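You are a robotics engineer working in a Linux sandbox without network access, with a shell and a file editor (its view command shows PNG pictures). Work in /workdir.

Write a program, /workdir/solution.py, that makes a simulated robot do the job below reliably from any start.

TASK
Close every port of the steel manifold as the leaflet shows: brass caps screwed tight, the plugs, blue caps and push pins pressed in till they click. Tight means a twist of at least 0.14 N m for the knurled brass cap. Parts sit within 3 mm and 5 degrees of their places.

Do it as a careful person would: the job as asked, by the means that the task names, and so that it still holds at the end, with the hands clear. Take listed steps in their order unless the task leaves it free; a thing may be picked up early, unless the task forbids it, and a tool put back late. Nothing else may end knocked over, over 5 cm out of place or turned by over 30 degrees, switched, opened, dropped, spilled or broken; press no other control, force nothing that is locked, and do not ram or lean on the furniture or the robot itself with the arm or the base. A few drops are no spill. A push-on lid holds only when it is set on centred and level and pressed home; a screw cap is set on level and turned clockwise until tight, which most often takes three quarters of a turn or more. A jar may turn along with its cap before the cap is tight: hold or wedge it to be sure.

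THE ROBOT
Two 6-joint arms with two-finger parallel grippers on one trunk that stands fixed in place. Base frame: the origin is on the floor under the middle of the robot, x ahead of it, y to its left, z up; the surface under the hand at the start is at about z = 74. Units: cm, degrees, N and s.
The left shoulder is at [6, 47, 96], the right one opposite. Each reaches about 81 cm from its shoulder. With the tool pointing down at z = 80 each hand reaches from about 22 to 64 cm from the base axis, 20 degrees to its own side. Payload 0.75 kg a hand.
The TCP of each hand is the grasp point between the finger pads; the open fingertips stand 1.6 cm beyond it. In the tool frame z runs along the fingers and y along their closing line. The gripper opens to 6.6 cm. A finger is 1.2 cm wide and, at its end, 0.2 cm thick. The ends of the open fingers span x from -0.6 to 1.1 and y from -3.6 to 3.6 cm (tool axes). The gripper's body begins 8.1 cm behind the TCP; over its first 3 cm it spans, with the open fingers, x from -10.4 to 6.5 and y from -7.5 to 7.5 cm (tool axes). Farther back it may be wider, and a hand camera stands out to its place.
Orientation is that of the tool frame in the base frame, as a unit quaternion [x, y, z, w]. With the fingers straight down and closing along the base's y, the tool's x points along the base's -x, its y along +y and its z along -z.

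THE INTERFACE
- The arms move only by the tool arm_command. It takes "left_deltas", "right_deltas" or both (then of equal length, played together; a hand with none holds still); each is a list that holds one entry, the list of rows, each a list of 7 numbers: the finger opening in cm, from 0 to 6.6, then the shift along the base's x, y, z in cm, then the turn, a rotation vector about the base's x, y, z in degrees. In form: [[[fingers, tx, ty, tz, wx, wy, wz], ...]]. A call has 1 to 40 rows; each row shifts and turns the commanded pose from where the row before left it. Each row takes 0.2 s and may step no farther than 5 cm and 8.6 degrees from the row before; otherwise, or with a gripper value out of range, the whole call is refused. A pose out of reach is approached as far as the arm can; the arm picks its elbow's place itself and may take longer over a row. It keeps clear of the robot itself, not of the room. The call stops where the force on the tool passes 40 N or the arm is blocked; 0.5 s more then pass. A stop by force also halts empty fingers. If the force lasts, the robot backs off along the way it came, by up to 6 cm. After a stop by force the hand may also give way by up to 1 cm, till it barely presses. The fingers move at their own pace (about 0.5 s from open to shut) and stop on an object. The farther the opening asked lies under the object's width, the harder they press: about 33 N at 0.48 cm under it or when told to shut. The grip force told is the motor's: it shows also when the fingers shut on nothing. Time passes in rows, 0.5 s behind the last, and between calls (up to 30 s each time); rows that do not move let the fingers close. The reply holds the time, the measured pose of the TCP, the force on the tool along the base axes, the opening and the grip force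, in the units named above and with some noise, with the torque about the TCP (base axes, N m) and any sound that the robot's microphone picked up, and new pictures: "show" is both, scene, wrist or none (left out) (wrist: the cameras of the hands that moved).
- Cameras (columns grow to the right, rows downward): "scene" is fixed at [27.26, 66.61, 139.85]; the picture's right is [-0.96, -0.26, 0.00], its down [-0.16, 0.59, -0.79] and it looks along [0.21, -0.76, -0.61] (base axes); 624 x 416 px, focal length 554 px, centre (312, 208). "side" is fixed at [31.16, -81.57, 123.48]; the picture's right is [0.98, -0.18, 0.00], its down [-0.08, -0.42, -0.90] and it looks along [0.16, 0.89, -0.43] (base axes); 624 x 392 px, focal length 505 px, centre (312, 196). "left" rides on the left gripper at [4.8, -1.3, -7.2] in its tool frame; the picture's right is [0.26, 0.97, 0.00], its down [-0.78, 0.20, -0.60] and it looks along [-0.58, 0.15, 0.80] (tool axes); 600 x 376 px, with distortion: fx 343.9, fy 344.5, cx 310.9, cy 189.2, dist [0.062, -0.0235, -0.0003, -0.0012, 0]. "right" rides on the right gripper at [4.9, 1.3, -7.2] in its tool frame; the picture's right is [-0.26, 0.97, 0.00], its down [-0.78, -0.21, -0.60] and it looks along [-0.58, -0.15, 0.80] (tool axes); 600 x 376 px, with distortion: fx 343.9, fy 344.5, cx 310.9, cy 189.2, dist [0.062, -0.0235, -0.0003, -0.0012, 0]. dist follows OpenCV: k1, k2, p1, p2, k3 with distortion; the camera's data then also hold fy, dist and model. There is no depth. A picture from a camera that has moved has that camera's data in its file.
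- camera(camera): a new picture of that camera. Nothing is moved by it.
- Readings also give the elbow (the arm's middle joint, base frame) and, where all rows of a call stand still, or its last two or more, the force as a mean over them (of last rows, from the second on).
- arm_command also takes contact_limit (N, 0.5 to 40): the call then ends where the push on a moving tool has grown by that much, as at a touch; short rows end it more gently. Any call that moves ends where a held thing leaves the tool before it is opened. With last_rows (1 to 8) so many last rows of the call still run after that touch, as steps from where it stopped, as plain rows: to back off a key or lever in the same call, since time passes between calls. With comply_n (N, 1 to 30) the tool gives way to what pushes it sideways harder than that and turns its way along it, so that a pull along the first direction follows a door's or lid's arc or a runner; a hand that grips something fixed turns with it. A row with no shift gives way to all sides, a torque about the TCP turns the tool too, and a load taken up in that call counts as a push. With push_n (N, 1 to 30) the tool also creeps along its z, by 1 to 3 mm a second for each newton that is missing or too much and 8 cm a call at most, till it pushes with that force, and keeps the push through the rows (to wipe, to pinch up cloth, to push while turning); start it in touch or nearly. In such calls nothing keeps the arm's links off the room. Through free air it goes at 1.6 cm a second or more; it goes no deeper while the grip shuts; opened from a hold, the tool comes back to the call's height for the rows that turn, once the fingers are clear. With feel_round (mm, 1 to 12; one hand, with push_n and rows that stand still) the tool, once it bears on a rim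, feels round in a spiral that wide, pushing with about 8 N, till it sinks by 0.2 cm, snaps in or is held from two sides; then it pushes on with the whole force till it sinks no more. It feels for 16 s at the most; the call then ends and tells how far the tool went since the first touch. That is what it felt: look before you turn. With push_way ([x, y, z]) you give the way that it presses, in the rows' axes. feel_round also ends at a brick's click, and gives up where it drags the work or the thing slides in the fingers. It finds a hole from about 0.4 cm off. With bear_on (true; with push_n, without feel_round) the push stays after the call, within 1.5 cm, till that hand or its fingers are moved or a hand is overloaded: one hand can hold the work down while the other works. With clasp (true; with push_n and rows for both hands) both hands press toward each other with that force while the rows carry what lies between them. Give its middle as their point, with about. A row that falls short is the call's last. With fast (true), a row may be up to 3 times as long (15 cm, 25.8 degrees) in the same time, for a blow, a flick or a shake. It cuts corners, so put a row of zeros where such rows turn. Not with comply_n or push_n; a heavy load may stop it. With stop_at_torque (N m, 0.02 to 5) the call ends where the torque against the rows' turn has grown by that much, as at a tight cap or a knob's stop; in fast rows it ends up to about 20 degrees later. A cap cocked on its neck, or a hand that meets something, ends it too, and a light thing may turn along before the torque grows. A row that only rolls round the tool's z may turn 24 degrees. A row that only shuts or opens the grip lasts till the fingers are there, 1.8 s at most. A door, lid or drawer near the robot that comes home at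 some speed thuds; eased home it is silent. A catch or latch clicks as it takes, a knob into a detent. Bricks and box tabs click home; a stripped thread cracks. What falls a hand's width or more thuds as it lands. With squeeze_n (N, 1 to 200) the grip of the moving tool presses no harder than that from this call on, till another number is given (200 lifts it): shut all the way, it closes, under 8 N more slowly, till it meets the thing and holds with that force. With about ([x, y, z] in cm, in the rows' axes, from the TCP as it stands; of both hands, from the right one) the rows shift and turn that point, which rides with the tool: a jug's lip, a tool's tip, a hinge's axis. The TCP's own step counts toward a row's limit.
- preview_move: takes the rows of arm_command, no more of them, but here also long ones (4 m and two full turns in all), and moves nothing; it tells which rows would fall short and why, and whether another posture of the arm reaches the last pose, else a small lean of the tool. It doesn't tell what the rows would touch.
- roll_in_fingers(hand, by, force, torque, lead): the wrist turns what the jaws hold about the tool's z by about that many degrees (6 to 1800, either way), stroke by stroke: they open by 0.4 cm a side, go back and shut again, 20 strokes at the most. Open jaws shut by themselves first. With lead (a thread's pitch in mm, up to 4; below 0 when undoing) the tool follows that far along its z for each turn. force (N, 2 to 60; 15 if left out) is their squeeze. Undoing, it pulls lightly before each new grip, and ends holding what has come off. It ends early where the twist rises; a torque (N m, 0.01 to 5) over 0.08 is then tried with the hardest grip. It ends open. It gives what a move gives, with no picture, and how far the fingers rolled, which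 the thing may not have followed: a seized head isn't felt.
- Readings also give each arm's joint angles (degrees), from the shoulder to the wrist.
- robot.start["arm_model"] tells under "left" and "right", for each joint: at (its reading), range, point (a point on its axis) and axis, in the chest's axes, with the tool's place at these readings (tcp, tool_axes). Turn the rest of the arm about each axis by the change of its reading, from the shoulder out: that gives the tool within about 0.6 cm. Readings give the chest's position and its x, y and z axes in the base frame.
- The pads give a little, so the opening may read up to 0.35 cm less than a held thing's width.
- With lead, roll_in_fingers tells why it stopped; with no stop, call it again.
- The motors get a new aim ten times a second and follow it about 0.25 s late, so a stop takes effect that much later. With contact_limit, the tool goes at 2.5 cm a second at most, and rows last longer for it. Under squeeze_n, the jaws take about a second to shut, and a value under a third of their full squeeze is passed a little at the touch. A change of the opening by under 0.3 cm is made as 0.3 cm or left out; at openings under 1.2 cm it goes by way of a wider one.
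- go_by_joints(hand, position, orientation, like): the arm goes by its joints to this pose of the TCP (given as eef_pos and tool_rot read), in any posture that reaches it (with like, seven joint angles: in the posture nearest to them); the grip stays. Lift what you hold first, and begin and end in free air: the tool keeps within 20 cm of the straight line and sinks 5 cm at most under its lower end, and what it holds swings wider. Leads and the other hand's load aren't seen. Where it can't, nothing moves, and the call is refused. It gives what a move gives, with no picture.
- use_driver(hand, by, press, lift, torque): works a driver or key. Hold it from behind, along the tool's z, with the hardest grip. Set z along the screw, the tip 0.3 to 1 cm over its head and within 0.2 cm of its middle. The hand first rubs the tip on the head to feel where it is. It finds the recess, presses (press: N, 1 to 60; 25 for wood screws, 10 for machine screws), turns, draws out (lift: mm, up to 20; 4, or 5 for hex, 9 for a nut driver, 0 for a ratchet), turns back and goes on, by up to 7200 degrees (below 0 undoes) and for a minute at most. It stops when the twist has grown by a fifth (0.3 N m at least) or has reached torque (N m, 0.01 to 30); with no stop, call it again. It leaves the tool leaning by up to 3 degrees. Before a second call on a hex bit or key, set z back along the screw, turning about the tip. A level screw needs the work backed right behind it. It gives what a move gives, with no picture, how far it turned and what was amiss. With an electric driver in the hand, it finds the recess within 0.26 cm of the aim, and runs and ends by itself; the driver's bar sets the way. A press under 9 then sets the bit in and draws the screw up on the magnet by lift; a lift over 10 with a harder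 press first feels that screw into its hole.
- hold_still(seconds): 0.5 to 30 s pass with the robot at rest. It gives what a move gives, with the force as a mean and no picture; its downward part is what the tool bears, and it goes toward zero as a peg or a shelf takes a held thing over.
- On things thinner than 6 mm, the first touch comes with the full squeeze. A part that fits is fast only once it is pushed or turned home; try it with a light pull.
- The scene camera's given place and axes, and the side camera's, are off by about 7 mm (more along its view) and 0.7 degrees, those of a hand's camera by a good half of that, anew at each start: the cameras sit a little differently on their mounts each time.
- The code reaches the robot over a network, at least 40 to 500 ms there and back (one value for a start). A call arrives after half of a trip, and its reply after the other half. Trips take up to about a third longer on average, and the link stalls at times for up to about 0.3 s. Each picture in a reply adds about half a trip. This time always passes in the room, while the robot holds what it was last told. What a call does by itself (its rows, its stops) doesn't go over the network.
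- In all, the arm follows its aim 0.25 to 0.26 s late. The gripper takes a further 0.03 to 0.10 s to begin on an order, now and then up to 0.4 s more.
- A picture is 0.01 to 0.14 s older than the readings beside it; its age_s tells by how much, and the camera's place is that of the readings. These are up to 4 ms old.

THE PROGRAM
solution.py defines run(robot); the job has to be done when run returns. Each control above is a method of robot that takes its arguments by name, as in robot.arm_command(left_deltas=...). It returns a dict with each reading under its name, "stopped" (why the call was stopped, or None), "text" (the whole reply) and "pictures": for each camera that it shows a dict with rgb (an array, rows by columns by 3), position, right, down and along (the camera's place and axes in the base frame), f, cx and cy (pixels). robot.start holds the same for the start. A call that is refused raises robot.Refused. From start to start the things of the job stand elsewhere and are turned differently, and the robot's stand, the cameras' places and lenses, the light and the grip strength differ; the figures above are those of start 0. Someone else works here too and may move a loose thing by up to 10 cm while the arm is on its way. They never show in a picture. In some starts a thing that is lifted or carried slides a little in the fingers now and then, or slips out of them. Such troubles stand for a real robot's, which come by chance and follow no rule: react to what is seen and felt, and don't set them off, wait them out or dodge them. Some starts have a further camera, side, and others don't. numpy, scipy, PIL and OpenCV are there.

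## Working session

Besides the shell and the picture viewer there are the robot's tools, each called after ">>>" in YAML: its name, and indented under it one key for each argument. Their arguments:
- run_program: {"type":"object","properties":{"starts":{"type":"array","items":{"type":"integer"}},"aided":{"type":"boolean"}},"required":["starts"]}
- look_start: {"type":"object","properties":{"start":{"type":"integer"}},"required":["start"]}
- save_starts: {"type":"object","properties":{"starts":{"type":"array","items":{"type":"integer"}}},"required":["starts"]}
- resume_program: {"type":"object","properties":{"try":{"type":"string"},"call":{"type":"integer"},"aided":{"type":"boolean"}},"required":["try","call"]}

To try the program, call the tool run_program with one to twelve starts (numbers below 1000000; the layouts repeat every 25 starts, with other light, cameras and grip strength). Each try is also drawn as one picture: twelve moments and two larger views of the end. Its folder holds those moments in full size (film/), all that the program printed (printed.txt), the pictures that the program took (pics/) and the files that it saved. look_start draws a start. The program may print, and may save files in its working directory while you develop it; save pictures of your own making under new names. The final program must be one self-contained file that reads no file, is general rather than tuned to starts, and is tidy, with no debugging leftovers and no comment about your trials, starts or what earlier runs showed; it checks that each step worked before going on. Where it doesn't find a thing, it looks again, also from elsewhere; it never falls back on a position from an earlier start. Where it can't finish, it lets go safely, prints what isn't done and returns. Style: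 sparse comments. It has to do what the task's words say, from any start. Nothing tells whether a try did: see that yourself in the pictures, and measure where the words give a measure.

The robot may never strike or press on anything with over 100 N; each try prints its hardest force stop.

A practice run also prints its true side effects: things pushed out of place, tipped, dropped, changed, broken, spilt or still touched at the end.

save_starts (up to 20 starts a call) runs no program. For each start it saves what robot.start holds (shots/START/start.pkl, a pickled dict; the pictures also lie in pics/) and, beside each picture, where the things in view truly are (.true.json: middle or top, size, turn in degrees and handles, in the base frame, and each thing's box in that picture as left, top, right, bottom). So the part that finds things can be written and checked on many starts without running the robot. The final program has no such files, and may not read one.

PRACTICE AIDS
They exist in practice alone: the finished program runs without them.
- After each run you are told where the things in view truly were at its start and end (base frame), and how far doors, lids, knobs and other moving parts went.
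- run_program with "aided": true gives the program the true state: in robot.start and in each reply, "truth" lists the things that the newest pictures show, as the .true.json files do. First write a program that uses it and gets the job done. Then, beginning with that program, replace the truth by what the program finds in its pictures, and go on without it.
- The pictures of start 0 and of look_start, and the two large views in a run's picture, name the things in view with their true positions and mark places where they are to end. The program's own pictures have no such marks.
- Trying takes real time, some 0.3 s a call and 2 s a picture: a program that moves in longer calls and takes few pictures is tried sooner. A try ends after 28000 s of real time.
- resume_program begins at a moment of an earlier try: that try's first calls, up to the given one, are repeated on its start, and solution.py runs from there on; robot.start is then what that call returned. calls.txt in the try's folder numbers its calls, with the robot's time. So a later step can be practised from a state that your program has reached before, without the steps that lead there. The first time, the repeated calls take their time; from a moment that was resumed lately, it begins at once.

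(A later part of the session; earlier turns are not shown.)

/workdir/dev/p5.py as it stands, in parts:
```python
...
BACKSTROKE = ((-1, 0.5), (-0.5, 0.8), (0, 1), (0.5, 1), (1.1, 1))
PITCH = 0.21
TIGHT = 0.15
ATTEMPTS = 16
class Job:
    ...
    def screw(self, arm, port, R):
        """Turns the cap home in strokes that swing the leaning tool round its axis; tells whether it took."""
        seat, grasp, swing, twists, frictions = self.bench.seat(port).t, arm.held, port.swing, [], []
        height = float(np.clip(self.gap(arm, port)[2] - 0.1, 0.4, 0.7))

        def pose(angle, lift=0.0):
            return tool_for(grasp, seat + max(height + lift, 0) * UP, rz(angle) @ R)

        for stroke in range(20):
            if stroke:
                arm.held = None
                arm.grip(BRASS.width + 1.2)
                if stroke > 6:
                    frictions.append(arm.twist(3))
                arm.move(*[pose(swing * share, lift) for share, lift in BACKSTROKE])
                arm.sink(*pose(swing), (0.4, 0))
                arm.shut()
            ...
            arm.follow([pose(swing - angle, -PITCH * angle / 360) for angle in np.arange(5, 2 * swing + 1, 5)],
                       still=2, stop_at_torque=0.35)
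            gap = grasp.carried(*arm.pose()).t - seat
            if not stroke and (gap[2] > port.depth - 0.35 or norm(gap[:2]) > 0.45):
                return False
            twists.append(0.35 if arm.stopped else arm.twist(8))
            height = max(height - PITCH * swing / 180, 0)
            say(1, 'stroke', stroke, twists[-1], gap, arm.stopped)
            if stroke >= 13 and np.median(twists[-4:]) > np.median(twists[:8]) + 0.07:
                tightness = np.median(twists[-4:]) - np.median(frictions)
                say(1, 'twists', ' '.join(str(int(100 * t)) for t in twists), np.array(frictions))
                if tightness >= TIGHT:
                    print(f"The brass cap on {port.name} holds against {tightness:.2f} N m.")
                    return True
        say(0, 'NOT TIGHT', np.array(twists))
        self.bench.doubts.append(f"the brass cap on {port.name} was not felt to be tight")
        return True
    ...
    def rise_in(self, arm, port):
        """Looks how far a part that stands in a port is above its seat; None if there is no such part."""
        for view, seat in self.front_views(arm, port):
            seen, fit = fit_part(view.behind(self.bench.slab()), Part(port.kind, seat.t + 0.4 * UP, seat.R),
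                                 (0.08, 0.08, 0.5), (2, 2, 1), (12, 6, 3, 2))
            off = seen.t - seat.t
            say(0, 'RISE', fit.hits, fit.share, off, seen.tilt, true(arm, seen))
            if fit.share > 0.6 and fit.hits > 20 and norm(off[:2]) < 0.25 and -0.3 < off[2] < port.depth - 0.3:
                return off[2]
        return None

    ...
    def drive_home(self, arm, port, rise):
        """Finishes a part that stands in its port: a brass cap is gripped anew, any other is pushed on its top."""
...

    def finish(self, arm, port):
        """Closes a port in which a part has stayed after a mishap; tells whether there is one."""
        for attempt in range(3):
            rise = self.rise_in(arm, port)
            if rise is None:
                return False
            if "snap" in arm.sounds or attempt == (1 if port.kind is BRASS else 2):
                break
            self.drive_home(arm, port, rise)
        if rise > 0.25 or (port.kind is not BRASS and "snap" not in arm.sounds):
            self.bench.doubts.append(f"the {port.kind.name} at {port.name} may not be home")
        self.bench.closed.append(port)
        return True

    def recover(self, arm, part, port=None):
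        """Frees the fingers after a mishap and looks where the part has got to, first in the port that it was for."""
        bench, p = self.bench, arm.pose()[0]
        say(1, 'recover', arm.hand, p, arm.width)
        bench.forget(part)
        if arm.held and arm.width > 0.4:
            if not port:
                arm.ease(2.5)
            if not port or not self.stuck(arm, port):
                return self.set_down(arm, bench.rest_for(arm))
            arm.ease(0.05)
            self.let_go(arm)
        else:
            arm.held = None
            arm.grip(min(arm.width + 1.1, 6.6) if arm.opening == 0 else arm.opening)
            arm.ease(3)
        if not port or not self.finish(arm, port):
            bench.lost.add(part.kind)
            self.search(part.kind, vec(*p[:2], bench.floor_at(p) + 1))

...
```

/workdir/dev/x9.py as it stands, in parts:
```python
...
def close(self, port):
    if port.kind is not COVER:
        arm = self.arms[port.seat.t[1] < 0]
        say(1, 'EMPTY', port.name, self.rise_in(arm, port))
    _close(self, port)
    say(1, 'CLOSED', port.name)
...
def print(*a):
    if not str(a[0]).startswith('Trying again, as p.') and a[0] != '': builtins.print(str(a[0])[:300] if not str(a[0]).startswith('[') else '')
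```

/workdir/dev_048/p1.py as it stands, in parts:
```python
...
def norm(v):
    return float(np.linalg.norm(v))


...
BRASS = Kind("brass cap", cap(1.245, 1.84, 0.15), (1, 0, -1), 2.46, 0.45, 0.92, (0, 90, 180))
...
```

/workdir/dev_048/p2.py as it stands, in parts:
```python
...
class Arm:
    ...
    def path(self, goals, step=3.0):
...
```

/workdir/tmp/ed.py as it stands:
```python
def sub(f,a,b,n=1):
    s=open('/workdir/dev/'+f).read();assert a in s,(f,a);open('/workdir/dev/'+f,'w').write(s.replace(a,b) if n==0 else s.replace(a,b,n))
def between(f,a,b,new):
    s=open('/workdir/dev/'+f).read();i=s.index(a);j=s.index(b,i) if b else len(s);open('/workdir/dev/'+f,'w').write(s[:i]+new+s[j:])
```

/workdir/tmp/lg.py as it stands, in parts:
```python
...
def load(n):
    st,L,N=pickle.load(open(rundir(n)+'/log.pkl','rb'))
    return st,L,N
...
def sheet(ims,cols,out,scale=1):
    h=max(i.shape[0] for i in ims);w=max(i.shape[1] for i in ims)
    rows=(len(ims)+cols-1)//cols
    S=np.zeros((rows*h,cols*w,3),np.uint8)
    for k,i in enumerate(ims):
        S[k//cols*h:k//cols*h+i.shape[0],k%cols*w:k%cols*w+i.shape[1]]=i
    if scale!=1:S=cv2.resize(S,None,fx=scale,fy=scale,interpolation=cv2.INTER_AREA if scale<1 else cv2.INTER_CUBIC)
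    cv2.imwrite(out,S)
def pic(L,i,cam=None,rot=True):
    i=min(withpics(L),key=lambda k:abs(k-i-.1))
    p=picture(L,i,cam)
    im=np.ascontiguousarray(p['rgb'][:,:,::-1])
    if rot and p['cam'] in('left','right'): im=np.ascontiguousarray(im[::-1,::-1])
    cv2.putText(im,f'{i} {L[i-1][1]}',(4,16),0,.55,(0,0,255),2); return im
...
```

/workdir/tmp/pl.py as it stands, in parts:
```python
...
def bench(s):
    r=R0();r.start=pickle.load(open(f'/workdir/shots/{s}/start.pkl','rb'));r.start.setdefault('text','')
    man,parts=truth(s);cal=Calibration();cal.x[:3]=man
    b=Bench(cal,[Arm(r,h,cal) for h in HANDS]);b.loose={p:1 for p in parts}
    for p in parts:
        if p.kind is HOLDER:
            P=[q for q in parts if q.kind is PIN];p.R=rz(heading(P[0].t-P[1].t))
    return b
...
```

>>> run_program:
  starts: [1033,310,215]
  aided: true

```text
start 1033: the program ran to its end; ended at 109 s after 51 calls; force stops 0; side effects: none; picture: runs/053_start1033/film.png
truly, at the start (base frame, cm): valve face cover middle [50.3, 26.2, 74.7], turned -122.0 degrees; large port plug middle [65.7, -12.2, 75.3], turned -80.0 degrees; large port plug middle [64.7, -29.9, 75.3], turned -110.0 degrees; small port plug middle [54.9, -15.5, 75.3], turned -127.0 degrees; small port plug middle [46.6, -19.8, 75.3], turned -55.0 degrees; small port plug middle [57.2, -27.1, 75.3], turned -91.0 degrees; thread cap middle [45.9, -12.0, 74.8], turned -125.0 degrees; thread cap middle [38.4, -19.9, 74.8], turned -55.0 degrees; knurled brass cap middle [36.9, 7.0, 74.9], turned -68.0 degrees; knurled brass cap middle [60.7, 30.8, 74.9], turned -124.0 degrees; push pin middle [70.9, 24.7, 76.2], turned -108.0 degrees; push pin middle [69.6, 20.5, 76.2], turned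 -108.0 degrees; steel manifold middle [55.7, 1.0, 77.3], turned -90.0 degrees
truly, at the end (base frame, cm): valve face cover middle [50.3, 26.2, 74.7], turned -122.0 degrees; large port plug middle [65.7, -12.2, 75.3], turned -80.0 degrees; large port plug middle [64.7, -29.9, 75.3], turned -110.0 degrees; small port plug middle [54.9, -15.5, 75.3], turned -127.0 degrees; small port plug middle [46.6, -19.8, 75.3], turned -55.0 degrees; small port plug middle [57.2, -27.1, 75.3], turned -91.0 degrees; thread cap middle [45.9, -12.0, 74.8], turned -125.0 degrees; thread cap middle [38.4, -19.9, 74.8], turned -55.0 degrees; knurled brass cap middle [36.9, 7.0, 74.9], turned -68.0 degrees; knurled brass cap middle [60.7, 30.8, 74.9], turned -124.0 degrees; push pin middle [70.9, 24.7, 76.2], turned -108.0 degrees; push pin middle [69.6, 20.5, 76.2], turned -108.0 degrees
Stopped: list indices must be integers or slices, not numpy.bool
Not done: the brass cap at M1 is not in place; the brass cap at M2 is not in place; the cover at valve face is not in place; the push pin at right pin hole is not in place; the push pin at left pin hole is not in place; the blue cap at X is not in place; the blue cap at Y is not in place; the red pl

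calls

start 310: the program ran to its end; ended at 106 s after 51 calls; force stops 0; side effects: none; picture: runs/053_start310/film.png
truly, at the start (base frame, cm): valve face cover middle [52.9, 11.8, 74.7], turned -54.0 degrees; large port plug middle [68.8, -27.3, 75.3], turned -66.0 degrees; large port plug middle [61.7, -27.8, 75.3], turned -75.0 degrees; small port plug middle [69.2, -16.5, 75.3], turned -123.0 degrees; small port plug middle [64.0, -37.8, 75.3], turned -91.0 degrees; small port plug middle [55.2, -42.3, 75.3], turned -58.0 degrees; thread cap middle [37.7, -24.6, 74.8], turned -61.0 degrees; thread cap middle [47.2, -31.2, 74.8], turned -60.0 degrees; knurled brass cap middle [38.5, -1.5, 74.9], turned -114.0 degrees; knurled brass cap middle [55.3, 21.1, 74.9], turned -112.0 degrees; push pin middle [65.1, 19.2, 76.2], turned -72.0 degrees; push pin middle [66.5, 15.0, 76.2], turned -72.0 degrees; red tape gun middle [46.1, 87.4, 76.9], turned 10.0 degrees
truly, at the end (base frame, cm): valve face cover middle [52.9, 11.8, 74.7], turned -54.0 degrees; large port plug middle [68.8, -27.3, 75.3], turned -66.0 degrees; large port plug middle [61.7, -27.8, 75.3], turned -75.0 degrees; small port plug middle [69.2, -16.5, 75.3], turned -123.0 degrees; small port plug middle [64.0, -37.8, 75.3], turned -91.0 degrees; small port plug middle [55.2, -42.3, 75.3], turned -58.0 degrees; thread cap middle [37.7, -24.6, 74.8], turned -61.0 degrees; thread cap middle [47.2, -31.2, 74.8], turned -60.0 degrees; knurled brass cap middle [38.5, -1.5, 74.9], turned -114.0 degrees; knurled brass cap middle [55.3, 21.1, 74.9], turned -112.0 degrees; push pin middle [65.1, 19.2, 76.2], turned -72.0 degrees; push pin middle [66.5, 15.0, 76.2],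 turned -72.0 degrees
Stopped: list indices must be integers or slices, not numpy.bool
Not done: the brass cap at M1 is not in place; the brass cap at M2 is not in place; the cover at valve face is not in place; the push pin at right pin hole is not in place; the push pin at left pin hole is not in place; the blue cap at X is not in place; the blue cap at Y is not in place; the red pl

calls

start 215: the program ran to its end; ended at 103 s after 51 calls; force stops 0; side effects: none; picture: runs/053_start215/film.png
truly, at the start (base frame, cm): valve face cover middle [57.3, 18.9, 74.7], turned -64.0 degrees; large port plug middle [67.5, -16.9, 75.3], turned -81.0 degrees; large port plug middle [65.0, -22.3, 75.3], turned -75.0 degrees; small port plug middle [55.9, -17.5, 75.3], turned -68.0 degrees; small port plug middle [43.1, -11.0, 75.3], turned -84.0 degrees; small port plug middle [60.9, -34.2, 75.3], turned -55.0 degrees; thread cap middle [46.6, -19.0, 74.8], turned -102.0 degrees; thread cap middle [48.7, -29.5, 74.8], turned -82.0 degrees; knurled brass cap middle [41.9, 10.7, 74.9], turned -87.0 degrees; knurled brass cap middle [54.2, 28.9, 74.9], turned -88.0 degrees; push pin middle [67.2, 21.2, 76.2], turned -93.0 degrees; push pin middle [66.9, 16.8, 76.2], turned -93.0 degrees; steel manifold middle [55.7, 1.0, 77.3], turned -90.0 degrees; push pin holder middle [67.1, 19.0, 75.3], turned -93.0 degrees
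truly, at the end (base frame, cm): valve face cover middle [57.3, 18.9, 74.7], turned -64.0 degrees; large port plug middle [67.5, -16.9, 75.3], turned -81.0 degrees; large port plug middle [65.0, -22.3, 75.3], turned -75.0 degrees; small port plug middle [55.9, -17.5, 75.3], turned -68.0 degrees; small port plug middle [43.1, -11.0, 75.3], turned -84.0 degrees; small port plug middle [60.9, -34.2, 75.3], turned -55.0 degrees; thread cap middle [46.6, -19.0, 74.8], turned -102.0 degrees; thread cap middle [48.7, -29.5, 74.8], turned -82.0 degrees; knurled brass cap middle [41.9, 10.7, 74.9], turned -87.0 degrees; knurled brass cap middle [54.2, 28.9, 74.9], turned -88.0 degrees; push pin middle [67.2, 21.2, 76.2], turned -93.0 degrees; push pin middle [66.9, 16.8, 76.2], turned -93.0 degrees
Stopped: list indices must be integers or slices, not numpy.bool
Not done: the brass cap at M1 is not in place; the brass cap at M2 is not in place; the cover at valve face is not in place; the push pin at right pin hole is not in place; the push pin at left pin hole is not in place; the blue cap at X is not in place; the blue cap at Y is not in place; the red pl

calls
```

```bash
cd /workdir && sed -i 's/self.arms\[port.seat.t\[1\] < 0\]/self.arms[int(port.seat.t[1] < 0)]/' dev/x9.py && dev/mk p1.py p2.py p3.py p4.py p5.py x9.py
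```

```text
(no output)
```

>>> run_program:
  starts: [1033,310,215]
  aided: true

```text
start 1033: the program ran to its end; ended at 3189 s after 1288 calls; force stops 0; side effects: none; picture: runs/054_start1033/film.png
truly, at the start (base frame, cm): valve face cover middle [50.3, 26.2, 74.7], turned -122.0 degrees; large port plug middle [65.7, -12.2, 75.3], turned -80.0 degrees; large port plug middle [64.7, -29.9, 75.3], turned -110.0 degrees; small port plug middle [54.9, -15.5, 75.3], turned -127.0 degrees; small port plug middle [46.6, -19.8, 75.3], turned -55.0 degrees; small port plug middle [57.2, -27.1, 75.3], turned -91.0 degrees; thread cap middle [45.9, -12.0, 74.8], turned -125.0 degrees; thread cap middle [38.4, -19.9, 74.8], turned -55.0 degrees; knurled brass cap middle [36.9, 7.0, 74.9], turned -68.0 degrees; knurled brass cap middle [60.7, 30.8, 74.9], turned -124.0 degrees; push pin middle [70.9, 24.7, 76.2], turned -108.0 degrees; push pin middle [69.6, 20.5, 76.2], turned -108.0 degrees; steel manifold middle [55.7, 1.0, 77.3], turned -90.0 degrees
truly, at the end (base frame, cm): valve face cover middle [58.6, 1.0, 79.2], turned 90.0 degrees; large port plug middle [65.7, -12.2, 75.3], turned -80.0 degrees; large port plug middle [64.7, -29.9, 75.3], turned -110.0 degrees; small port plug middle [54.9, -15.5, 75.3], turned -127.0 degrees; small port plug middle [46.6, -19.8, 75.3], turned -55.0 degrees; small port plug middle [57.2, -27.1, 75.3], turned -91.0 degrees; thread cap middle [45.9, -12.0, 74.8], turned -125.0 degrees; thread cap middle [38.4, -19.9, 74.8], turned -55.0 degrees; knurled brass cap middle [52.5, 10.6, 80.2], turned -9.0 degrees; knurled brass cap middle [52.5, -8.6, 80.2], turned -139.0 degrees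; push pin middle [58.7, -1.2, 79.6], turned -129.0 degrees; push pin middle [58.7, 3.2, 79.6], turned -126.0 degrees
Trying again, as b.
Trying again, as b.
The brass cap on M2 holds against 0.17 N m.
Trying again, as the cover is not seen where it was.
Trying again, as the left arm has no room for the cover.
Stopped: no push pin could be brought to its place
Not done: the push pin at left pin hole is not in place; the blue cap at X is not in place; the blue cap at Y is not in place; the red plug at P is not in place; the red plug at T is not in place; the yellow plug at A is not in place; the yellow plug at L is not in place; the yellow plug at B is not

calls

start 310: the program ran to its end; ended at 2259 s after 1031 calls; force stops 1, the hardest at 50 N; side effects: none; picture: runs/054_start310/film.png
truly, at the start (base frame, cm): valve face cover middle [52.9, 11.8, 74.7], turned -54.0 degrees; large port plug middle [68.8, -27.3, 75.3], turned -66.0 degrees; large port plug middle [61.7, -27.8, 75.3], turned -75.0 degrees; small port plug middle [69.2, -16.5, 75.3], turned -123.0 degrees; small port plug middle [64.0, -37.8, 75.3], turned -91.0 degrees; small port plug middle [55.2, -42.3, 75.3], turned -58.0 degrees; thread cap middle [37.7, -24.6, 74.8], turned -61.0 degrees; thread cap middle [47.2, -31.2, 74.8], turned -60.0 degrees; knurled brass cap middle [38.5, -1.5, 74.9], turned -114.0 degrees; knurled brass cap middle [55.3, 21.1, 74.9], turned -112.0 degrees; push pin middle [65.1, 19.2, 76.2], turned -72.0 degrees; push pin middle [66.5, 15.0, 76.2], turned -72.0 degrees; red tape gun middle [46.1, 87.4, 76.9], turned 10.0 degrees
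truly, at the end (base frame, cm): valve face cover middle [58.7, -9.0, 79.2], turned -90.0 degrees; large port plug middle [68.8, -27.3, 75.3], turned -66.0 degrees; large port plug middle [61.7, -27.8, 75.3], turned -75.0 degrees; small port plug middle [69.2, -16.5, 75.3], turned -123.0 degrees; small port plug middle [64.0, -37.8, 75.3], turned -91.0 degrees; small port plug middle [55.2, -42.3, 75.3], turned -58.0 degrees; thread cap middle [37.7, -24.6, 74.8], turned -61.0 degrees; thread cap middle [47.2, -31.2, 74.8], turned -60.0 degrees; knurled brass cap middle [52.5, 0.6, 80.2], turned -58.0 degrees; knurled brass cap middle [52.5, -18.6, 80.2], turned -124.0 degrees; push pin middle [58.7, -11.2, 79.7], turned -103.0 degrees; push pin middle [56.6, -14.9, 80.0], turned -33.0 degrees
Trying again, as b.
The brass cap on M1 holds against 0.36 N m.
Trying again, as b.
Trying again, as the push pin sticks short of home.
Trying again, as the right arm was stopped: stopped in row 7 (right hand): the held thing left the tool; the commanded pose is now the measured one.
Trying again, as the right arm has no room for the push pin.
Trying again, as the right arm has no room for the push pin.
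Trying again, as the right arm has no room for the push pin.
Trying again, as the right arm has no room for the push pin.
Trying again, as the right arm has no room for the push pin.
Trying again, as the right arm has no room for the push pin.
Trying again, as the right arm has no room for the push pin.
Trying again, as the right arm has no room for the push pin.
Trying again, as the right arm has no room for the push pin.
Trying again, as the right arm has no room for the push pin.
Trying again, as the right arm has no room for the push pin.
Trying again, as the right arm has no room for the push pin.
Stopped: no push pin could be brought to its place
Not done: the push pin at right pin hole is not in place; the push pin at left pin hole is not in place; the blue cap at X is not in place; the blue cap at Y is not in place; the red plug at P is not in place; the red plug at T is not in place; the yellow plug at A is not in place; the yellow plug a

calls

start 215: the program ran to its end; ended at 1652 s after 789 calls; force stops 2, the hardest at 40 N; side effects: none; picture: runs/054_start215/film.png
truly, at the start (base frame, cm): valve face cover middle [57.3, 18.9, 74.7], turned -64.0 degrees; large port plug middle [67.5, -16.9, 75.3], turned -81.0 degrees; large port plug middle [65.0, -22.3, 75.3], turned -75.0 degrees; small port plug middle [55.9, -17.5, 75.3], turned -68.0 degrees; small port plug middle [43.1, -11.0, 75.3], turned -84.0 degrees; small port plug middle [60.9, -34.2, 75.3], turned -55.0 degrees; thread cap middle [46.6, -19.0, 74.8], turned -102.0 degrees; thread cap middle [48.7, -29.5, 74.8], turned -82.0 degrees; knurled brass cap middle [41.9, 10.7, 74.9], turned -87.0 degrees; knurled brass cap middle [54.2, 28.9, 74.9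], turned -88.0 degrees; push pin middle [67.2, 21.2, 76.2], turned -93.0 degrees; push pin middle [66.9, 16.8, 76.2], turned -93.0 degrees; steel manifold middle [55.7, 1.0, 77.3], turned -90.0 degrees; push pin holder middle [67.1, 19.0, 75.3], turned -93.0 degrees
truly, at the end (base frame, cm): valve face cover middle [58.7, 1.0, 79.2], turned -90.0 degrees; large port plug middle [67.5, -16.9, 75.3], turned -81.0 degrees; large port plug middle [65.0, -22.3, 75.3], turned -75.0 degrees; small port plug middle [55.9, -17.5, 75.3], turned -68.0 degrees; small port plug middle [43.1, -11.0, 75.3], turned -84.0 degrees; small port plug middle [60.9, -34.2, 75.3], turned -55.0 degrees; thread cap middle [46.6, -19.0, 74.8], turned -102.0 degrees; thread cap middle [48.7, -29.5, 74.8], turned -82.0 degrees; knurled brass cap middle [52.5, 10.6, 80.2], turned -34.0 degrees; knurled brass cap middle [52.5, -8.6, 80.2], turned -95.0 degrees; push pin middle [58.7, -1.2, 79.6], turned -123.0 degrees; push pin middle [58.7, 3.2, 79.6], turned -107.0 degrees
Trying again, as b.
The brass cap on M1 holds against 0.16 N m.
Trying again, as b.
The brass cap on M2 holds against 0.19 N m.
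Stopped: no push pin could be brought to its place
Not done: the push pin at left pin hole is not in place; the blue cap at X is not in place; the blue cap at Y is not in place; the red plug at P is not in place; the red plug at T is not in place; the yellow plug at A is not in place; the yellow plug at L is not in place; the yellow plug at B is not

calls
```

```bash
cd /workdir && for s in 1033 310 215; do echo == $s; W=150 tmp/sd 54_$s 0 9999 "RISE|EMPTY|CLOSED|TROUBLE|recover|again|NOT|twists|press [0-9]+ .*(snap|stopped)" | awk '!seen[substr($0,index($0,"]"))]++' | head -42; done
```

```text
== 1033
[53] RISE 0 0.0 [0. 0. 0.4] 0.0 TRUE-me [-15.6 -3.6 -5.72] z[74.0, 75.8] yaw -68.0 tilt 0
[55] RISE 0 0.0 [0. 0. 0.4] 0.0 TRUE-me [-15.6 -3.61 -5.72] z[74.0, 75.8] yaw -68.0 tilt 0
[55] EMPTY M1 None
[145] TROUBLE b
[145] recover left [52.1 10.57 81.61] 3.7
[150] RISE 39 0.74 [0.09 -0.03 0.08] 1.07 TRUE-me [-0.07 0.03 0.1] z[79.5, 81.3] yaw -72.0 tilt 0
[329] NOT TIGHT [0.15 0.17 0.28 0.31 0.39 0.36 0.39 0.38 0.31 0.35 0.31 0.39 0.41 0.37 0.34 0.37 0.32 0.42 0.4 0.33]
[338] RISE 41 0.79 [0.1 -0.03 -0.09] 1.52 TRUE-me [-0.07 0.03 0.07] z[79.3, 81.1] yaw -9.0 tilt 0
[338] CLOSED M1
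[341] RISE 0 0.0 [0. 0. 0.4] 0.0 TRUE-me [0. 19.2 -0.42] z[79.3, 81.1] yaw -9.0 tilt 0
[343] RISE 0 0.0 [0. 0. 0.4] 0.0 TRUE-me [0.01 19.2 -0.42] z[79.3, 81.1] yaw -9.0 tilt 0
[343] EMPTY M2 None
[417] recover right [52.04 -8.38 82.07] 2.37
[422] RISE 41 0.77 [0.05 0.01 0.46] 0.83 TRUE-me [-0.04 -0.01 0.02] z[79.8, 81.6] yaw 34.0 tilt 0
[547] twists 16 13 17 16 17 18 20 19 36 28 25 24 35 29 [0.1 0.1 0.11 0.12 0.13 0.11 0.09]
[555] RISE 44 0.85 [0.05 0.03 -0.04] 0.93 TRUE-me [-0.04 -0.02 0.02] z[79.3, 81.1] yaw -139.0 tilt 0
[555] CLOSED M2
[563] TROUBLE the cover is not seen where it was
[563] recover left [50.72 28.48 78.22] 6.55
[595] TROUBLE the left arm has no room for the cover
[595] recover left [39.8 28.17 79.42] 4.64
[654] CLOSED valve face
[657] RISE 11 0.34 [0.01 -0.02 0.25] 0.13 TRUE-me [10.93 21.7 -3.58] z[74.7, 77.7] yaw -108.0 tilt 0
[659] RISE 3 0.1 [-0.04 0.05 0.62] 0.11 TRUE-me [10.99 21.62 -3.96] z[74.7, 77.7] yaw -108.0 tilt 0
[659] EMPTY right pin hole None
[695] press 8 [0.09 -0.05 -0.18] heard: snap None
[695] TROUBLE p
[695] recover left [57.69 -0.64 81.91] 1.24
[704] RISE 14 0.67 [0. -0. 0.05] 0.16 TRUE-me [-0. 0. 0.02] z[78.0, 81.1] yaw -129.0 tilt 1
[706] RISE 21 1.0 [-0.01 0.01 0.05] 0.58 TRUE-me [0.01 -0.01 0.01] z[78.0, 81.1] yaw -129.0 tilt 1
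[706] CLOSED right pin hole
[708] RISE 1 0.03 [0. 0. 0.44] 0.0 TRUE-me [-0.01 -4.4 -0.37] z[78.0, 81.1] yaw -129.0 tilt 1
[710] RISE 4 0.12 [0.02 0. 1.35] 0.05 TRUE-me [-0.03 -4.4 -1.28] z[78.0, 81.1] yaw -129.0 tilt 1
[710] EMPTY left pin hole None
[745] press 8 [0.03 0.02 -0.06] heard: snap None
[745] recover left [57.77 3.75 82.01] 1.26
[754] RISE 17 0.85 [-0.01 0.01 0.04] 0.13 TRUE-me [0.01 -0.01 0.02] z[78.0, 81.1] yaw -126.0 tilt 1
[756] RISE 20 0.95 [-0.01 0.01 0.06] 0.19 TRUE-me [0.01 -0.01 0.01] z[78.0, 81.1] yaw -126.0 tilt 1
== 310
[53] RISE 0 0.0 [0. 0. 0.4] 0.0 TRUE-me [-14. -2.1 -5.72] z[74.0, 75.8] yaw -114.0 tilt 0
[55] RISE 1 0.02 [0.03 -0.01 1.69] 0.12 TRUE-me [-14.03 -2.09 -7.01] z[74.0, 75.8] yaw -114.0 tilt 0
[55] EMPTY M1 None
[161] TROUBLE b
[161] recover left [52.41 0.86 81.34] 2.38
[166] RISE 43 0.83 [0.05 -0.04 0.03] 0.7 TRUE-me [-0.05 0.03 0.05] z[79.4, 81.2] yaw 55.0 tilt 0
[336] twists 40 40 35 35 35 39 33 44 42 43 43 41 43 41 37 43 51 41 46 [0.16 0.09 0.09 0.07 0.07 0.15 0.1 0.06 0.15 0.1 0.08 0.12]
[344] RISE 45 0.87 [0.08 -0.05 -0.04] 0.68 TRUE-me [-0.07 0.05 0.02] z[79.3, 81.1] yaw -58.0 tilt 0
[344] CLOSED M1
[347] RISE 1 0.02 [0.02 -0. 1.01] 0.03 TRUE-me [-0.02 19.2 -1.03] z[79.3, 81.1] yaw -58.0 tilt 0
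[349] RISE 0 0.0 [0. 0. 0.4] 0.0 TRUE-me [0. 19.2 -0.42] z[79.3, 81.1] yaw -58.0 tilt 0
[349] EMPTY M2 None
[498] recover right [52.48 -18.73 81.4] 2.41
[503] RISE 42 0.81 [0.05 0.01 -0.04] 0.95 TRUE-me [-0.04 -0. 0.02] z[79.3, 81.1] yaw -109.0 tilt 0
[682] NOT TIGHT [0.23 0.3 0.33 0.04 0.26 0.27 0.32 0.24 0.29 0.29 0.22 0.29 0.28 0.32 0.23 0.27 0.27 0.31 0.39 0.35]
[691] RISE 44 0.85 [0.06 0.01 -0.05] 0.66 TRUE-me [-0.05 -0.01 0.03] z[79.3, 81.1] yaw -124.0 tilt 0
[691] CLOSED M2
[766] CLOSED valve face
[768] RISE 4 0.12 [0. -0.01 0.61] 0.01 TRUE-me [7.82 26.2 -3.95] z[74.7, 77.7] yaw -72.0 tilt 0
[770] RISE 6 0.19 [0.04 -0.02 1.11] 0.07 TRUE-me [7.78 26.21 -4.45] z[74.7, 77.7] yaw -72.0 tilt 0
[770] EMPTY right pin hole None
[839] TROUBLE p
[839] recover right [58.48 -11.57 82.46] 1.25
[847] RISE 29 0.94 [0.03 0. 0.43] 0.46 TRUE-me [-0.03 -0. 0.04] z[78.5, 81.5] yaw -98.0 tilt 1
[861] press 11 [-0.02 0.06 -0.38] heard: snap None
[865] RISE 19 0.95 [0. -0.01 0.01] 0.66 TRUE-me [-0. 0.01 0.06] z[78.0, 81.1] yaw -98.0 tilt 1
[867] RISE 19 1.0 [-0.02 0.01 0.] 0.4 TRUE-me [0.02 -0.02 0.06] z[78.0, 81.1] yaw -98.0 tilt 1
[906] press 11 [-0.73 -0.62 -0.24] stopped in row 2 (right hand): the force on the tool passed its limit at 50 N (the readings are from after the stop
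[906] again right pin hole [-0.83 -0.7 -0.26]
[932] again right pin hole [-0.26 -0.26 -0.35]
[934] TROUBLE the push pin sticks short of home
[934] recover right [57.86 -12.04 82.06] 1.25
[936] TROUBLE the right arm was stopped: stopped in row 7 (right hand): the held thing left the tool; the commande
[936] recover right [58.38 -11.77 86.95] 0.0
[941] RISE 30 0.97 [0.03 0.02 0.15] 0.38 TRUE-me [-0.03 -0.02 0.02] z[78.1, 81.2] yaw -103.0 tilt 1
[941] TROUBLE the right arm has no room for the push pin
[941] recover right [51.54 -13.88 88.81] 6.6
[946] RISE 30 0.97 [0.02 0.02 0.16] 0.54 TRUE-me [-0.02 -0.02 0.01] z[78.1, 81.2] yaw -103.0 tilt 1
[946] recover right [51.52 -14.24 88.56] 6.6
[951] RISE 29 0.94 [0.03 0.02 0.14] 0.37 TRUE-me [-0.03 -0.02 0.03] z[78.1, 81.2] yaw -103.0 tilt 1
[951] recover right [51.38 -14.11 88.23] 6.6
[956] RISE 31 1.0 [0.03 0.02 0.15] 0.47 TRUE-me [-0.03 -0.02 0.02] z[78.1, 81.2] yaw -103.0 tilt 1
== 215
[53] RISE 0 0.0 [0. 0. 0.4] 0.0 TRUE-me [-10.6 -0.01 -5.72] z[74.0, 75.8] yaw -87.0 tilt 0
[55] RISE 2 0.04 [0.03 0.02 1.58] 0.19 TRUE-me [-10.63 -0.03 -6.9] z[74.0, 75.8] yaw -87.0 tilt 0
[55] EMPTY M1 None
[88] TROUBLE b
[88] recover left [52.37 10.83 82.2] 2.4
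[250] twists 12 12 17 11 12 14 12 13 13 10 30 24 23 26 [0.1 0.09 0.1 0.11 0.08 0.08 0.09]
[257] CLOSED M1
[261] RISE 0 0.0 [0. 0. 0.4] 0.0 TRUE-me [-0.21 19.2 -0.42] z[79.3, 81.1] yaw -34.0 tilt 0
[263] EMPTY M2 None
[326] recover right [52.4 -8.04 81.74] 2.38
[331] RISE 44 0.83 [0.06 0.03 0.28] 1.06 TRUE-me [-0.05 -0.01 -0.] z[79.6, 81.4] yaw 144.0 tilt 0
[456] twists 14 16 16 16 13 22 20 25 32 26 35 28 27 24 [0.07 0.1 0.1 0.11 0.09 0.09 0.05]
[464] RISE 42 0.81 [0.05 0.01 -0.03] 0.85 TRUE-me [-0.04 -0.01 0.01] z[79.3, 81.1] yaw -95.0 tilt 0
[464] CLOSED M2
[503] CLOSED valve face
[506] RISE 4 0.19 [-0.02 0.03 0.05] 0.11 TRUE-me [8.04 18.06 -3.38] z[74.7, 77.7] yaw -93.0 tilt 0
[508] RISE 5 0.16 [0.01 -0.01 0.23] 0.09 TRUE-me [8.01 18.09 -3.56] z[74.7, 77.7] yaw -93.0 tilt 0
[508] EMPTY right pin hole None
[549] press 8 [-0.1 0.09 0.82] stopped in row 4 (left hand): the force on the tool passed its limit at 40 N (the readings are from after the stop)
[549] TROUBLE p
[549] recover left [58.26 -0.31 82.78] 1.26
[557] RISE 25 0.78 [0.11 0.22 0.9] 2.54 TRUE-me [-0.41 0.09 0.37] z[79.1, 82.6] yaw -122.0 tilt 20
[578] press 32 [-0.03 -0.23 0.22] stopped in row 3 (left hand): the force on the tool passed its limit at 40 N (the readings are from after the stop)
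[582] RISE 30 0.97 [0. 0.06 0.79] 1.55 TRUE-me [-0.21 0.14 0.27] z[78.9, 82.2] yaw -124.0 tilt 12
[599] press 20 [-0.05 0.09 -0.7] heard: snap None
[603] RISE 19 0.95 [0.01 0. 0.04] 0.5 TRUE-me [-0.01 0. 0.03] z[78.0, 81.1] yaw -123.0 tilt 1
[605] RISE 21 1.0 [0.01 0.02 0.05] 0.29 TRUE-me [-0.01 -0.02 0.02] z[78.0, 81.1] yaw -123.0 tilt 1
[605] CLOSED right pin hole
[607] RISE 10 0.32 [0. 0.02 0.25] 0.36 TRUE-me [0.03 -4.42 -0.18] z[78.0, 81.1] yaw -123.0 tilt 1
[609] RISE 8 0.26 [-0. -0.02 0.19] 0.22 TRUE-me [0.04 -4.37 -0.13] z[78.0, 81.1] yaw -123.0 tilt 1
[609] EMPTY left pin hole None
[643] recover left [58.15 4.09 82.37] 1.25
[651] RISE 30 0.97 [0.03 -0.02 0.47] 0.41 TRUE-me [-0.03 0.01 -0.01] z[78.5, 81.5] yaw -107.0 tilt 1
[665] press 11 [-0.1 0.03 -0.43] heard: snap None
[669] RISE 19 0.95 [0. -0. 0.03] 0.28 TRUE-me [-0. 0. 0.03] z[78.0, 81.1] yaw -107.0 tilt 1
[671] RISE 20 1.0 [0.01 0.02 0.03] 0.19 TRUE-me [-0.01 -0.02 0.03] z[78.0, 81.1] yaw -107.0 tilt 1
```

```bash
cd /workdir && W=170 tmp/sd 54_215 496 560 "FLAT|PLAN|pin|sink|gripped|held|entry|lower|press" ; sed -n 1,30p tmp/lg.py | head -40
```

```text
[503] FLAT 123 0.98 [0.01 -0. -0.03 -0.15 0.56 -0.01] TRUE-me [-0.01 0. 0.03] z[78.5, 79.9] yaw -90.0 tilt 0
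[508] EMPTY right pin hole None
[508] PLAN push pin 5.15 left 40.0 0.0 [66.53 21.92 76.58] None
[511] pin 22 0.92 [0.33 -0.05 -0.] TRUE-me [-0.05 -0.07 -0.03] z[74.7, 77.7] yaw -93.0 tilt 0
[516] sink 1.7 50 0.82 [-0.03 -0.01 -0.05 -0. 0. 0.] at [66.93 21.93 76.52] TRUE-me [-0.02 -0.06 0.02] z[74.7, 77.7] yaw -93.0 tilt 0
[518] sink 0.7 48 0.77 [-0. -0.01 -0.06 -0. -0. -0.] at [66.92 21.93 76.52] TRUE-me [-0.02 -0.05 0.03] z[74.7, 77.7] yaw -93.0 tilt 0
[520] sink 0 54 0.89 [0. -0. -0.04 -0. 0. 0.] at [66.93 21.92 76.53] TRUE-me [-0.02 -0.05 0.01] z[74.7, 77.7] yaw -93.0 tilt 0
[522] gripped 1.25 off [0.02 -0. -0.] [0.05 -0.12 0.05]
[524] held 2.5 40 0.57 [0.53 0. -0.83 0.38 -14.14 -0.28] at [65.96 22.15 79.8] TRUE-me [0.57 -0.34 -0.27] z[77.6, 80.7] yaw -94.0 tilt 1
[528] held 1 40 0.67 [-0.01 0.02 -0.07 0.05 2.32 -0.03] at [59.11 -0.27 85.13] TRUE-me [0.01 -0.03 0.01] z[83.2, 86.4] yaw -114.0 tilt 5
[530] held 1 41 0.68 [0.01 -0. -0.01 0.04 -0.14 -0.03] at [59.16 -0.33 83.89] TRUE-me [-0.04 -0.06 -0.05] z[81.9, 85.1] yaw -113.0 tilt 5
[532] held 1 49 0.8 [0. -0.01 0. -0.01 -0.12 0.02] at [58.78 -0.56 82.88] TRUE-me [0.05 -0.04 -0.04] z[80.9, 84.1] yaw -113.0 tilt 4
[534] held 1 47 0.77 [0.01 -0. -0.01 0.03 -0.11 -0.01] at [58.57 -0.61 82.19] TRUE-me [-0.03 -0.02 -0.05] z[80.2, 83.4] yaw -114.0 tilt 3
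[535] entry [0.02 -0.05 1.93]
[536] lower 1.58 [0.19 -0.18 1.92] 
[537] press 2 [-0.1 0.05 1.76] None
[538] press 5 [-0.09 0.07 1.73] None
[538] missed right pin hole [-0.08 0.07 1.73]
[542] held 1 43 0.8 [-0.08 0.01 -0.03 -0.01 -8.48 -0.] at [58.89 -0.39 82.99] TRUE-me [-0.1 0.01 -0.06] z[81.0, 84.3] yaw -117.0 tilt 12
[544] held 1 52 0.95 [0.02 0.01 -0.02 0.08 -0.64 -0.06] at [58.59 -0.25 82.31] TRUE-me [-0.06 0.03 0.03] z[80.4, 83.5] yaw -116.0 tilt 3
[545] entry [-0.06 0.21 1.91]
[546] lower 1.58 [-0.04 0.18 1.91] 
[547] press 2 [0.07 -0.1 1.79] None
[548] press 5 [-0.14 0.12 1.01] None
[549] press 8 [-0.1 0.09 0.82] stopped in row 4 (left hand): the force on the tool passed its limit at 40 N (the readings are from after the stop)
import pickle,cv2,numpy as np,sys,glob
def rundir(n):
    n,*s=str(n).split('_'); return sorted(glob.glob(f'/workdir/runs/{int(n):03d}_start'+(s[0] if s else '*')))[0]
def load(n):
    st,L,N=pickle.load(open(rundir(n)+'/log.pkl','rb'))
    return st,L,N
def picture(L,i,cam=None):
    P=L[i-1][3]['pictures']; cam=cam or [c for c in P if c in('left','right')][0]
    p=dict(P[cam]); p['rgb']=cv2.imdecode(p['rgb'],1); p['cam']=cam
    return p
def sheet(ims,cols,out,scale=1):
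    h=max(i.shape[0] for i in ims);w=max(i.shape[1] for i in ims)
    rows=(len(ims)+cols-1)//cols
    S=np.zeros((rows*h,cols*w,3),np.uint8)
    for k,i in enumerate(ims):
        S[k//cols*h:k//cols*h+i.shape[0],k%cols*w:k%cols*w+i.shape[1]]=i
    if scale!=1:S=cv2.resize(S,None,fx=scale,fy=scale,interpolation=cv2.INTER_AREA if scale<1 else cv2.INTER_CUBIC)
    cv2.imwrite(out,S)
def pic(L,i,cam=None,rot=True):
    i=min(withpics(L),key=lambda k:abs(k-i-.1))
    p=picture(L,i,cam)
    im=np.ascontiguousarray(p['rgb'][:,:,::-1])
    if rot and p['cam'] in('left','right'): im=np.ascontiguousarray(im[::-1,::-1])
    cv2.putText(im,f'{i} {L[i-1][1]}',(4,16),0,.55,(0,0,255),2); return im
def withpics(L,a=1,b=10**9):
    return [i+1 for i,l in enumerate(L) if l[3].get('pictures') and a<=i+1<=b]
if __name__=='__main__':
    st,L,N=load(sys.argv[1])
    ims=[]
    for a in sys.argv[4:]:
```

```bash
cd /workdir && python3 tmp/lg.py 054_start215 4 0.55 520-557 && python3 - <<'EOF'
import pickle,numpy as np
s,L,_=pickle.load(open('/workdir/runs/054_start215/log.pkl','rb'))
for i in range(533,552):
    n,tag,kw,r,_=L[i]
    T=r.get('truth') or []
    if isinstance(T,dict):T=T.get('things',[])
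    print(i+1,r['left_eef_pos'],r['left_wrist_force'],r['left_grip_width'],[ (t['centre'],t['tilt']) for t in T if t['name'] in('push pin','valve face cover') and t['centre'][2]>78])
EOF
```

```text
Traceback (most recent call last):
  File "/workdir/tmp/lg.py", line 28, in <module>
    st,L,N=load(sys.argv[1])
           ~~~~^^^^^^^^^^^^^
  File "/workdir/tmp/lg.py", line 5, in load
    st,L,N=pickle.load(open(rundir(n)+'/log.pkl','rb'))
                            ~~~~~~^^^
  File "/workdir/tmp/lg.py", line 3, in rundir
    n,*s=str(n).split('_'); return sorted(glob.glob(f'/workdir/runs/{int(n):03d}_start'+(s[0] if s else '*')))[0]
                                   ~~~~~~~~~~~~~~~~~~~~~~~~~~~~~~~~~~~~~~~~~~~~~~~~~~~~~~~~~~~~~~~~~~~~~~~~~~~^^^
IndexError: list index out of range
```

View /workdir/tmp/a.png

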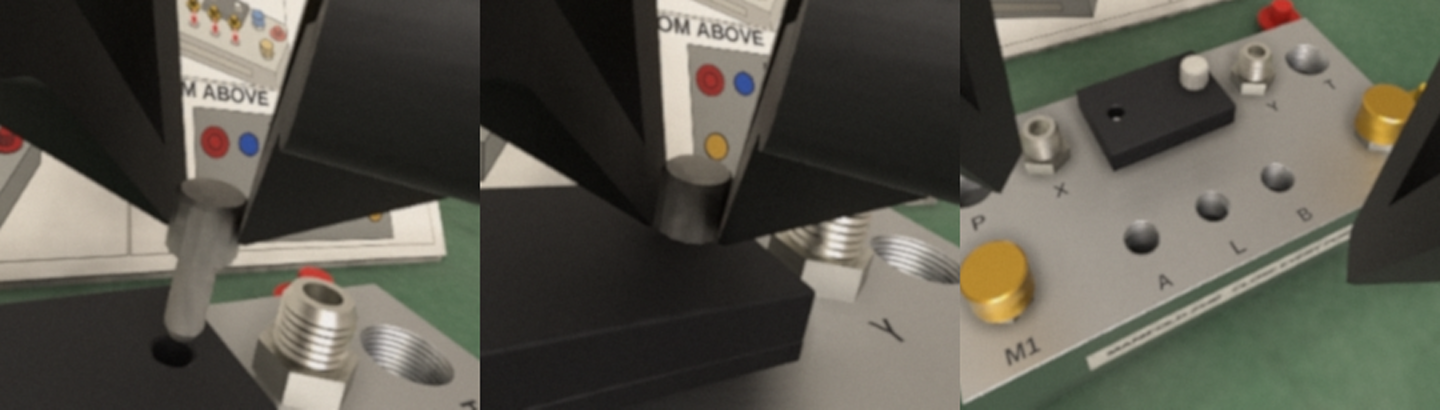

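```bash
cd /workdir && python3 - <<'EOF'
import sys; sys.path.insert(0,'tmp')
import pickle,numpy as np,cv2
from lg import *
s,L,_=load('54_215')
ims=[pic(L,i)[130:376,150:450] for i in (534,542,544)]+[pic(L,i)[60:306,150:450] for i in (557,582,603)]
sheet(ims,3,'tmp/a.png',1.3)
for i in range(533,554):
    n,tag,kw,r,_=L[i]
    print(i+1,r['left_eef_pos'],r['left_wrist_force'],r['left_grip_width'],r['left_joint angles'])
EOF
```

```text
534 [58.43, -0.71, 84.96] [-12.1, 10.4, 2.5] 1.25 [42.0, 55.5, 0.0, 52.1, 2.6, 27.1, -3.5]
535 [58.55, -0.83, 84.58] [-12.7, 10.5, 1.6] 1.25 [41.9, 56.7, 0.0, 50.1, 2.7, 28.8, -3.2]
536 [58.71, -0.9, 84.58] [5.5, -6.7, 4.2] 1.25 [41.9, 56.7, 0.0, 50.6, 3.1, 27.3, -3.6]
537 [58.42, -0.72, 84.4] [8.5, -7.7, 1.5] 1.25 [42.1, 56.3, 0.0, 51.2, 1.7, 28.0, -2.7]
538 [58.44, -0.7, 84.37] [-3.0, 1.1, 10.7] 1.26 [42.1, 56.4, 0.0, 51.3, 1.9, 27.9, -2.8]
539 [58.48, -0.73, 84.4] [6.6, -5.2, 4.0] 1.26 [42.0, 56.3, 0.0, 51.4, 1.8, 27.5, -2.7]
540 [58.36, -0.32, 85.69] [0.1, -1.9, -5.1] 1.26 [41.8, 55.0, 0.0, 50.8, 2.3, 30.8, -3.3]
541 [58.64, -0.4, 85.66] [13.2, -12.0, -4.3] 1.26 [41.7, 54.3, 0.0, 53.4, 2.1, 26.1, -3.1]
542 [58.64, -0.39, 85.68] [12.6, -11.8, -3.6] 1.26 [41.7, 54.3, 0.0, 53.4, 2.1, 26.1, -3.1]
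543 [58.5, -0.73, 84.97] [-15.0, 13.7, 0.5] 1.26 [41.7, 61.6, 0.0, 36.2, 2.8, 45.2, -3.6]
544 [58.5, -0.74, 84.97] [-13.5, 14.1, 1.6] 1.26 [41.7, 61.6, 0.0, 36.2, 2.8, 45.2, -3.5]
545 [58.51, -1.0, 84.45] [-13.8, 13.6, 1.5] 1.26 [41.9, 64.5, 0.0, 31.1, 2.5, 48.8, -3.2]
546 [58.51, -1.05, 84.44] [-8.5, 8.1, 4.5] 1.26 [42.0, 64.7, 0.0, 30.6, 2.1, 49.1, -3.2]
547 [58.49, -1.19, 84.33] [-11.0, 11.3, 3.8] 1.26 [42.0, 65.1, 0.0, 30.2, 2.4, 49.1, -3.3]
548 [58.29, -0.97, 83.54] [10.0, -9.5, 0.6] 1.26 [42.0, 65.3, 0.0, 30.9, 2.7, 49.1, -3.3]
549 [58.47, -1.15, 83.34] [13.3, -11.1, 1.5] 1.26 [42.0, 67.0, 0.0, 27.7, 2.4, 50.6, -3.0]
550 [58.46, -1.15, 83.34] [12.4, -11.5, 2.0] 1.26 [42.0, 67.0, 0.0, 27.8, 2.4, 50.5, -3.0]
551 [58.43, -1.12, 83.51] [-14.9, 12.8, -1.1] 1.26 [42.0, 66.9, 0.0, 27.6, 2.4, 51.1, -3.1]
552 [58.55, -1.2, 83.77] [8.2, -8.7, 3.0] 1.3 [42.0, 67.1, 0.0, 26.8, 2.4, 51.3, -3.1]
553 [58.51, -1.18, 84.06] [-14.8, 13.0, 0.9] 1.34 [42.0, 66.4, 0.0, 27.7, 2.5, 50.9, -3.1]
554 [58.47, -1.16, 84.0] [-14.1, 13.1, 0.2] 2.45 [42.0, 66.5, 0.0, 27.5, 2.5, 51.1, -3.1]
```

View /workdir/tmp/a.png

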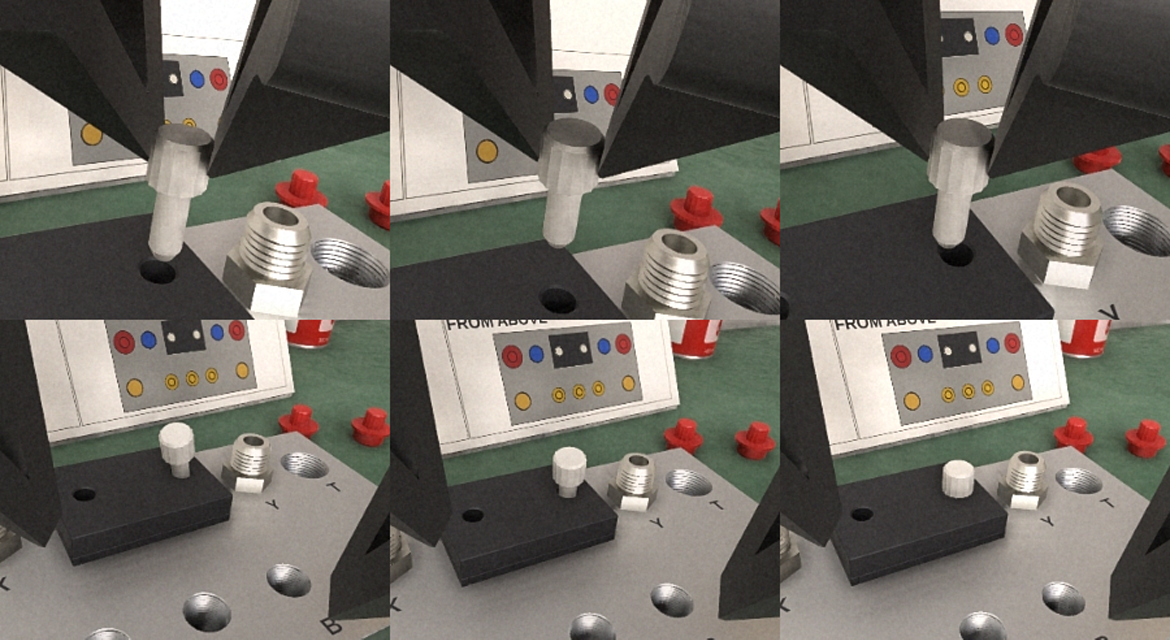

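```bash
cd /workdir/tmp && python3 - <<'EOF'
from ed import *
sub('p5.py','''(0.08, 0.08, 0.5), (2, 2, 1), (12, 6, 3, 2))''','''(0.1, 0.1, 0.5), (4, 4, 1), (12, 6, 3, 2))''')
sub('p5.py','fit.hits > 20 and norm(off[:2]) < 0.25 and -0.3 < off[2] < port.depth - 0.3:','fit.hits > 12 and norm(off[:2]) < 0.4 and -0.3 < off[2] < port.depth - 0.3:')
between('p5.py','    def finish(self','    def recover(self','''    def finish(self, arm, port):
        """Closes a port in which a part has stayed after a mishap; tells whether there is one."""
        rise = self.rise_in(arm, port)
        for _ in range(1 if port.kind is BRASS else 3):
            if rise is not None and "snap" not in arm.sounds:
                self.drive_home(arm, port, rise)
                rise = self.rise_in(arm, port)
        clicked = "snap" in arm.sounds
        if rise is None and not clicked:
            return False
        if rise is None or rise > 0.25 or not (clicked or port.kind is BRASS):
            self.bench.doubts.append(f"the {port.kind.name} at {port.name} may not be home")
        self.bench.closed.append(port)
        return True

''')
sub('p5.py','''            if stroke >= 13 and np.median(twists[-4:]) > np.median(twists[:8]) + 0.07:''','''            if stroke == STROKES - 1 or (stroke >= 13 and np.median(twists[-4:]) > np.median(twists[:8]) + 0.07):''')
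sub('p5.py','for stroke in range(20):','for stroke in range(STROKES):')
sub('p5.py','PITCH = 0.21\n','STROKES = 20\nPITCH = 0.21\n')
EOF
cd .. && cat >> dev/x9.py <<'EOF'
def print(*a):
    s = str(a[0])
    if s and not s.startswith(('Trying again, as p.', 'Trying again, as b.', '[', 'calls')): builtins.print(s[:200])
EOF
dev/mk p1.py p2.py p3.py p4.py p5.py x9.py
```

```text
(no output)
```

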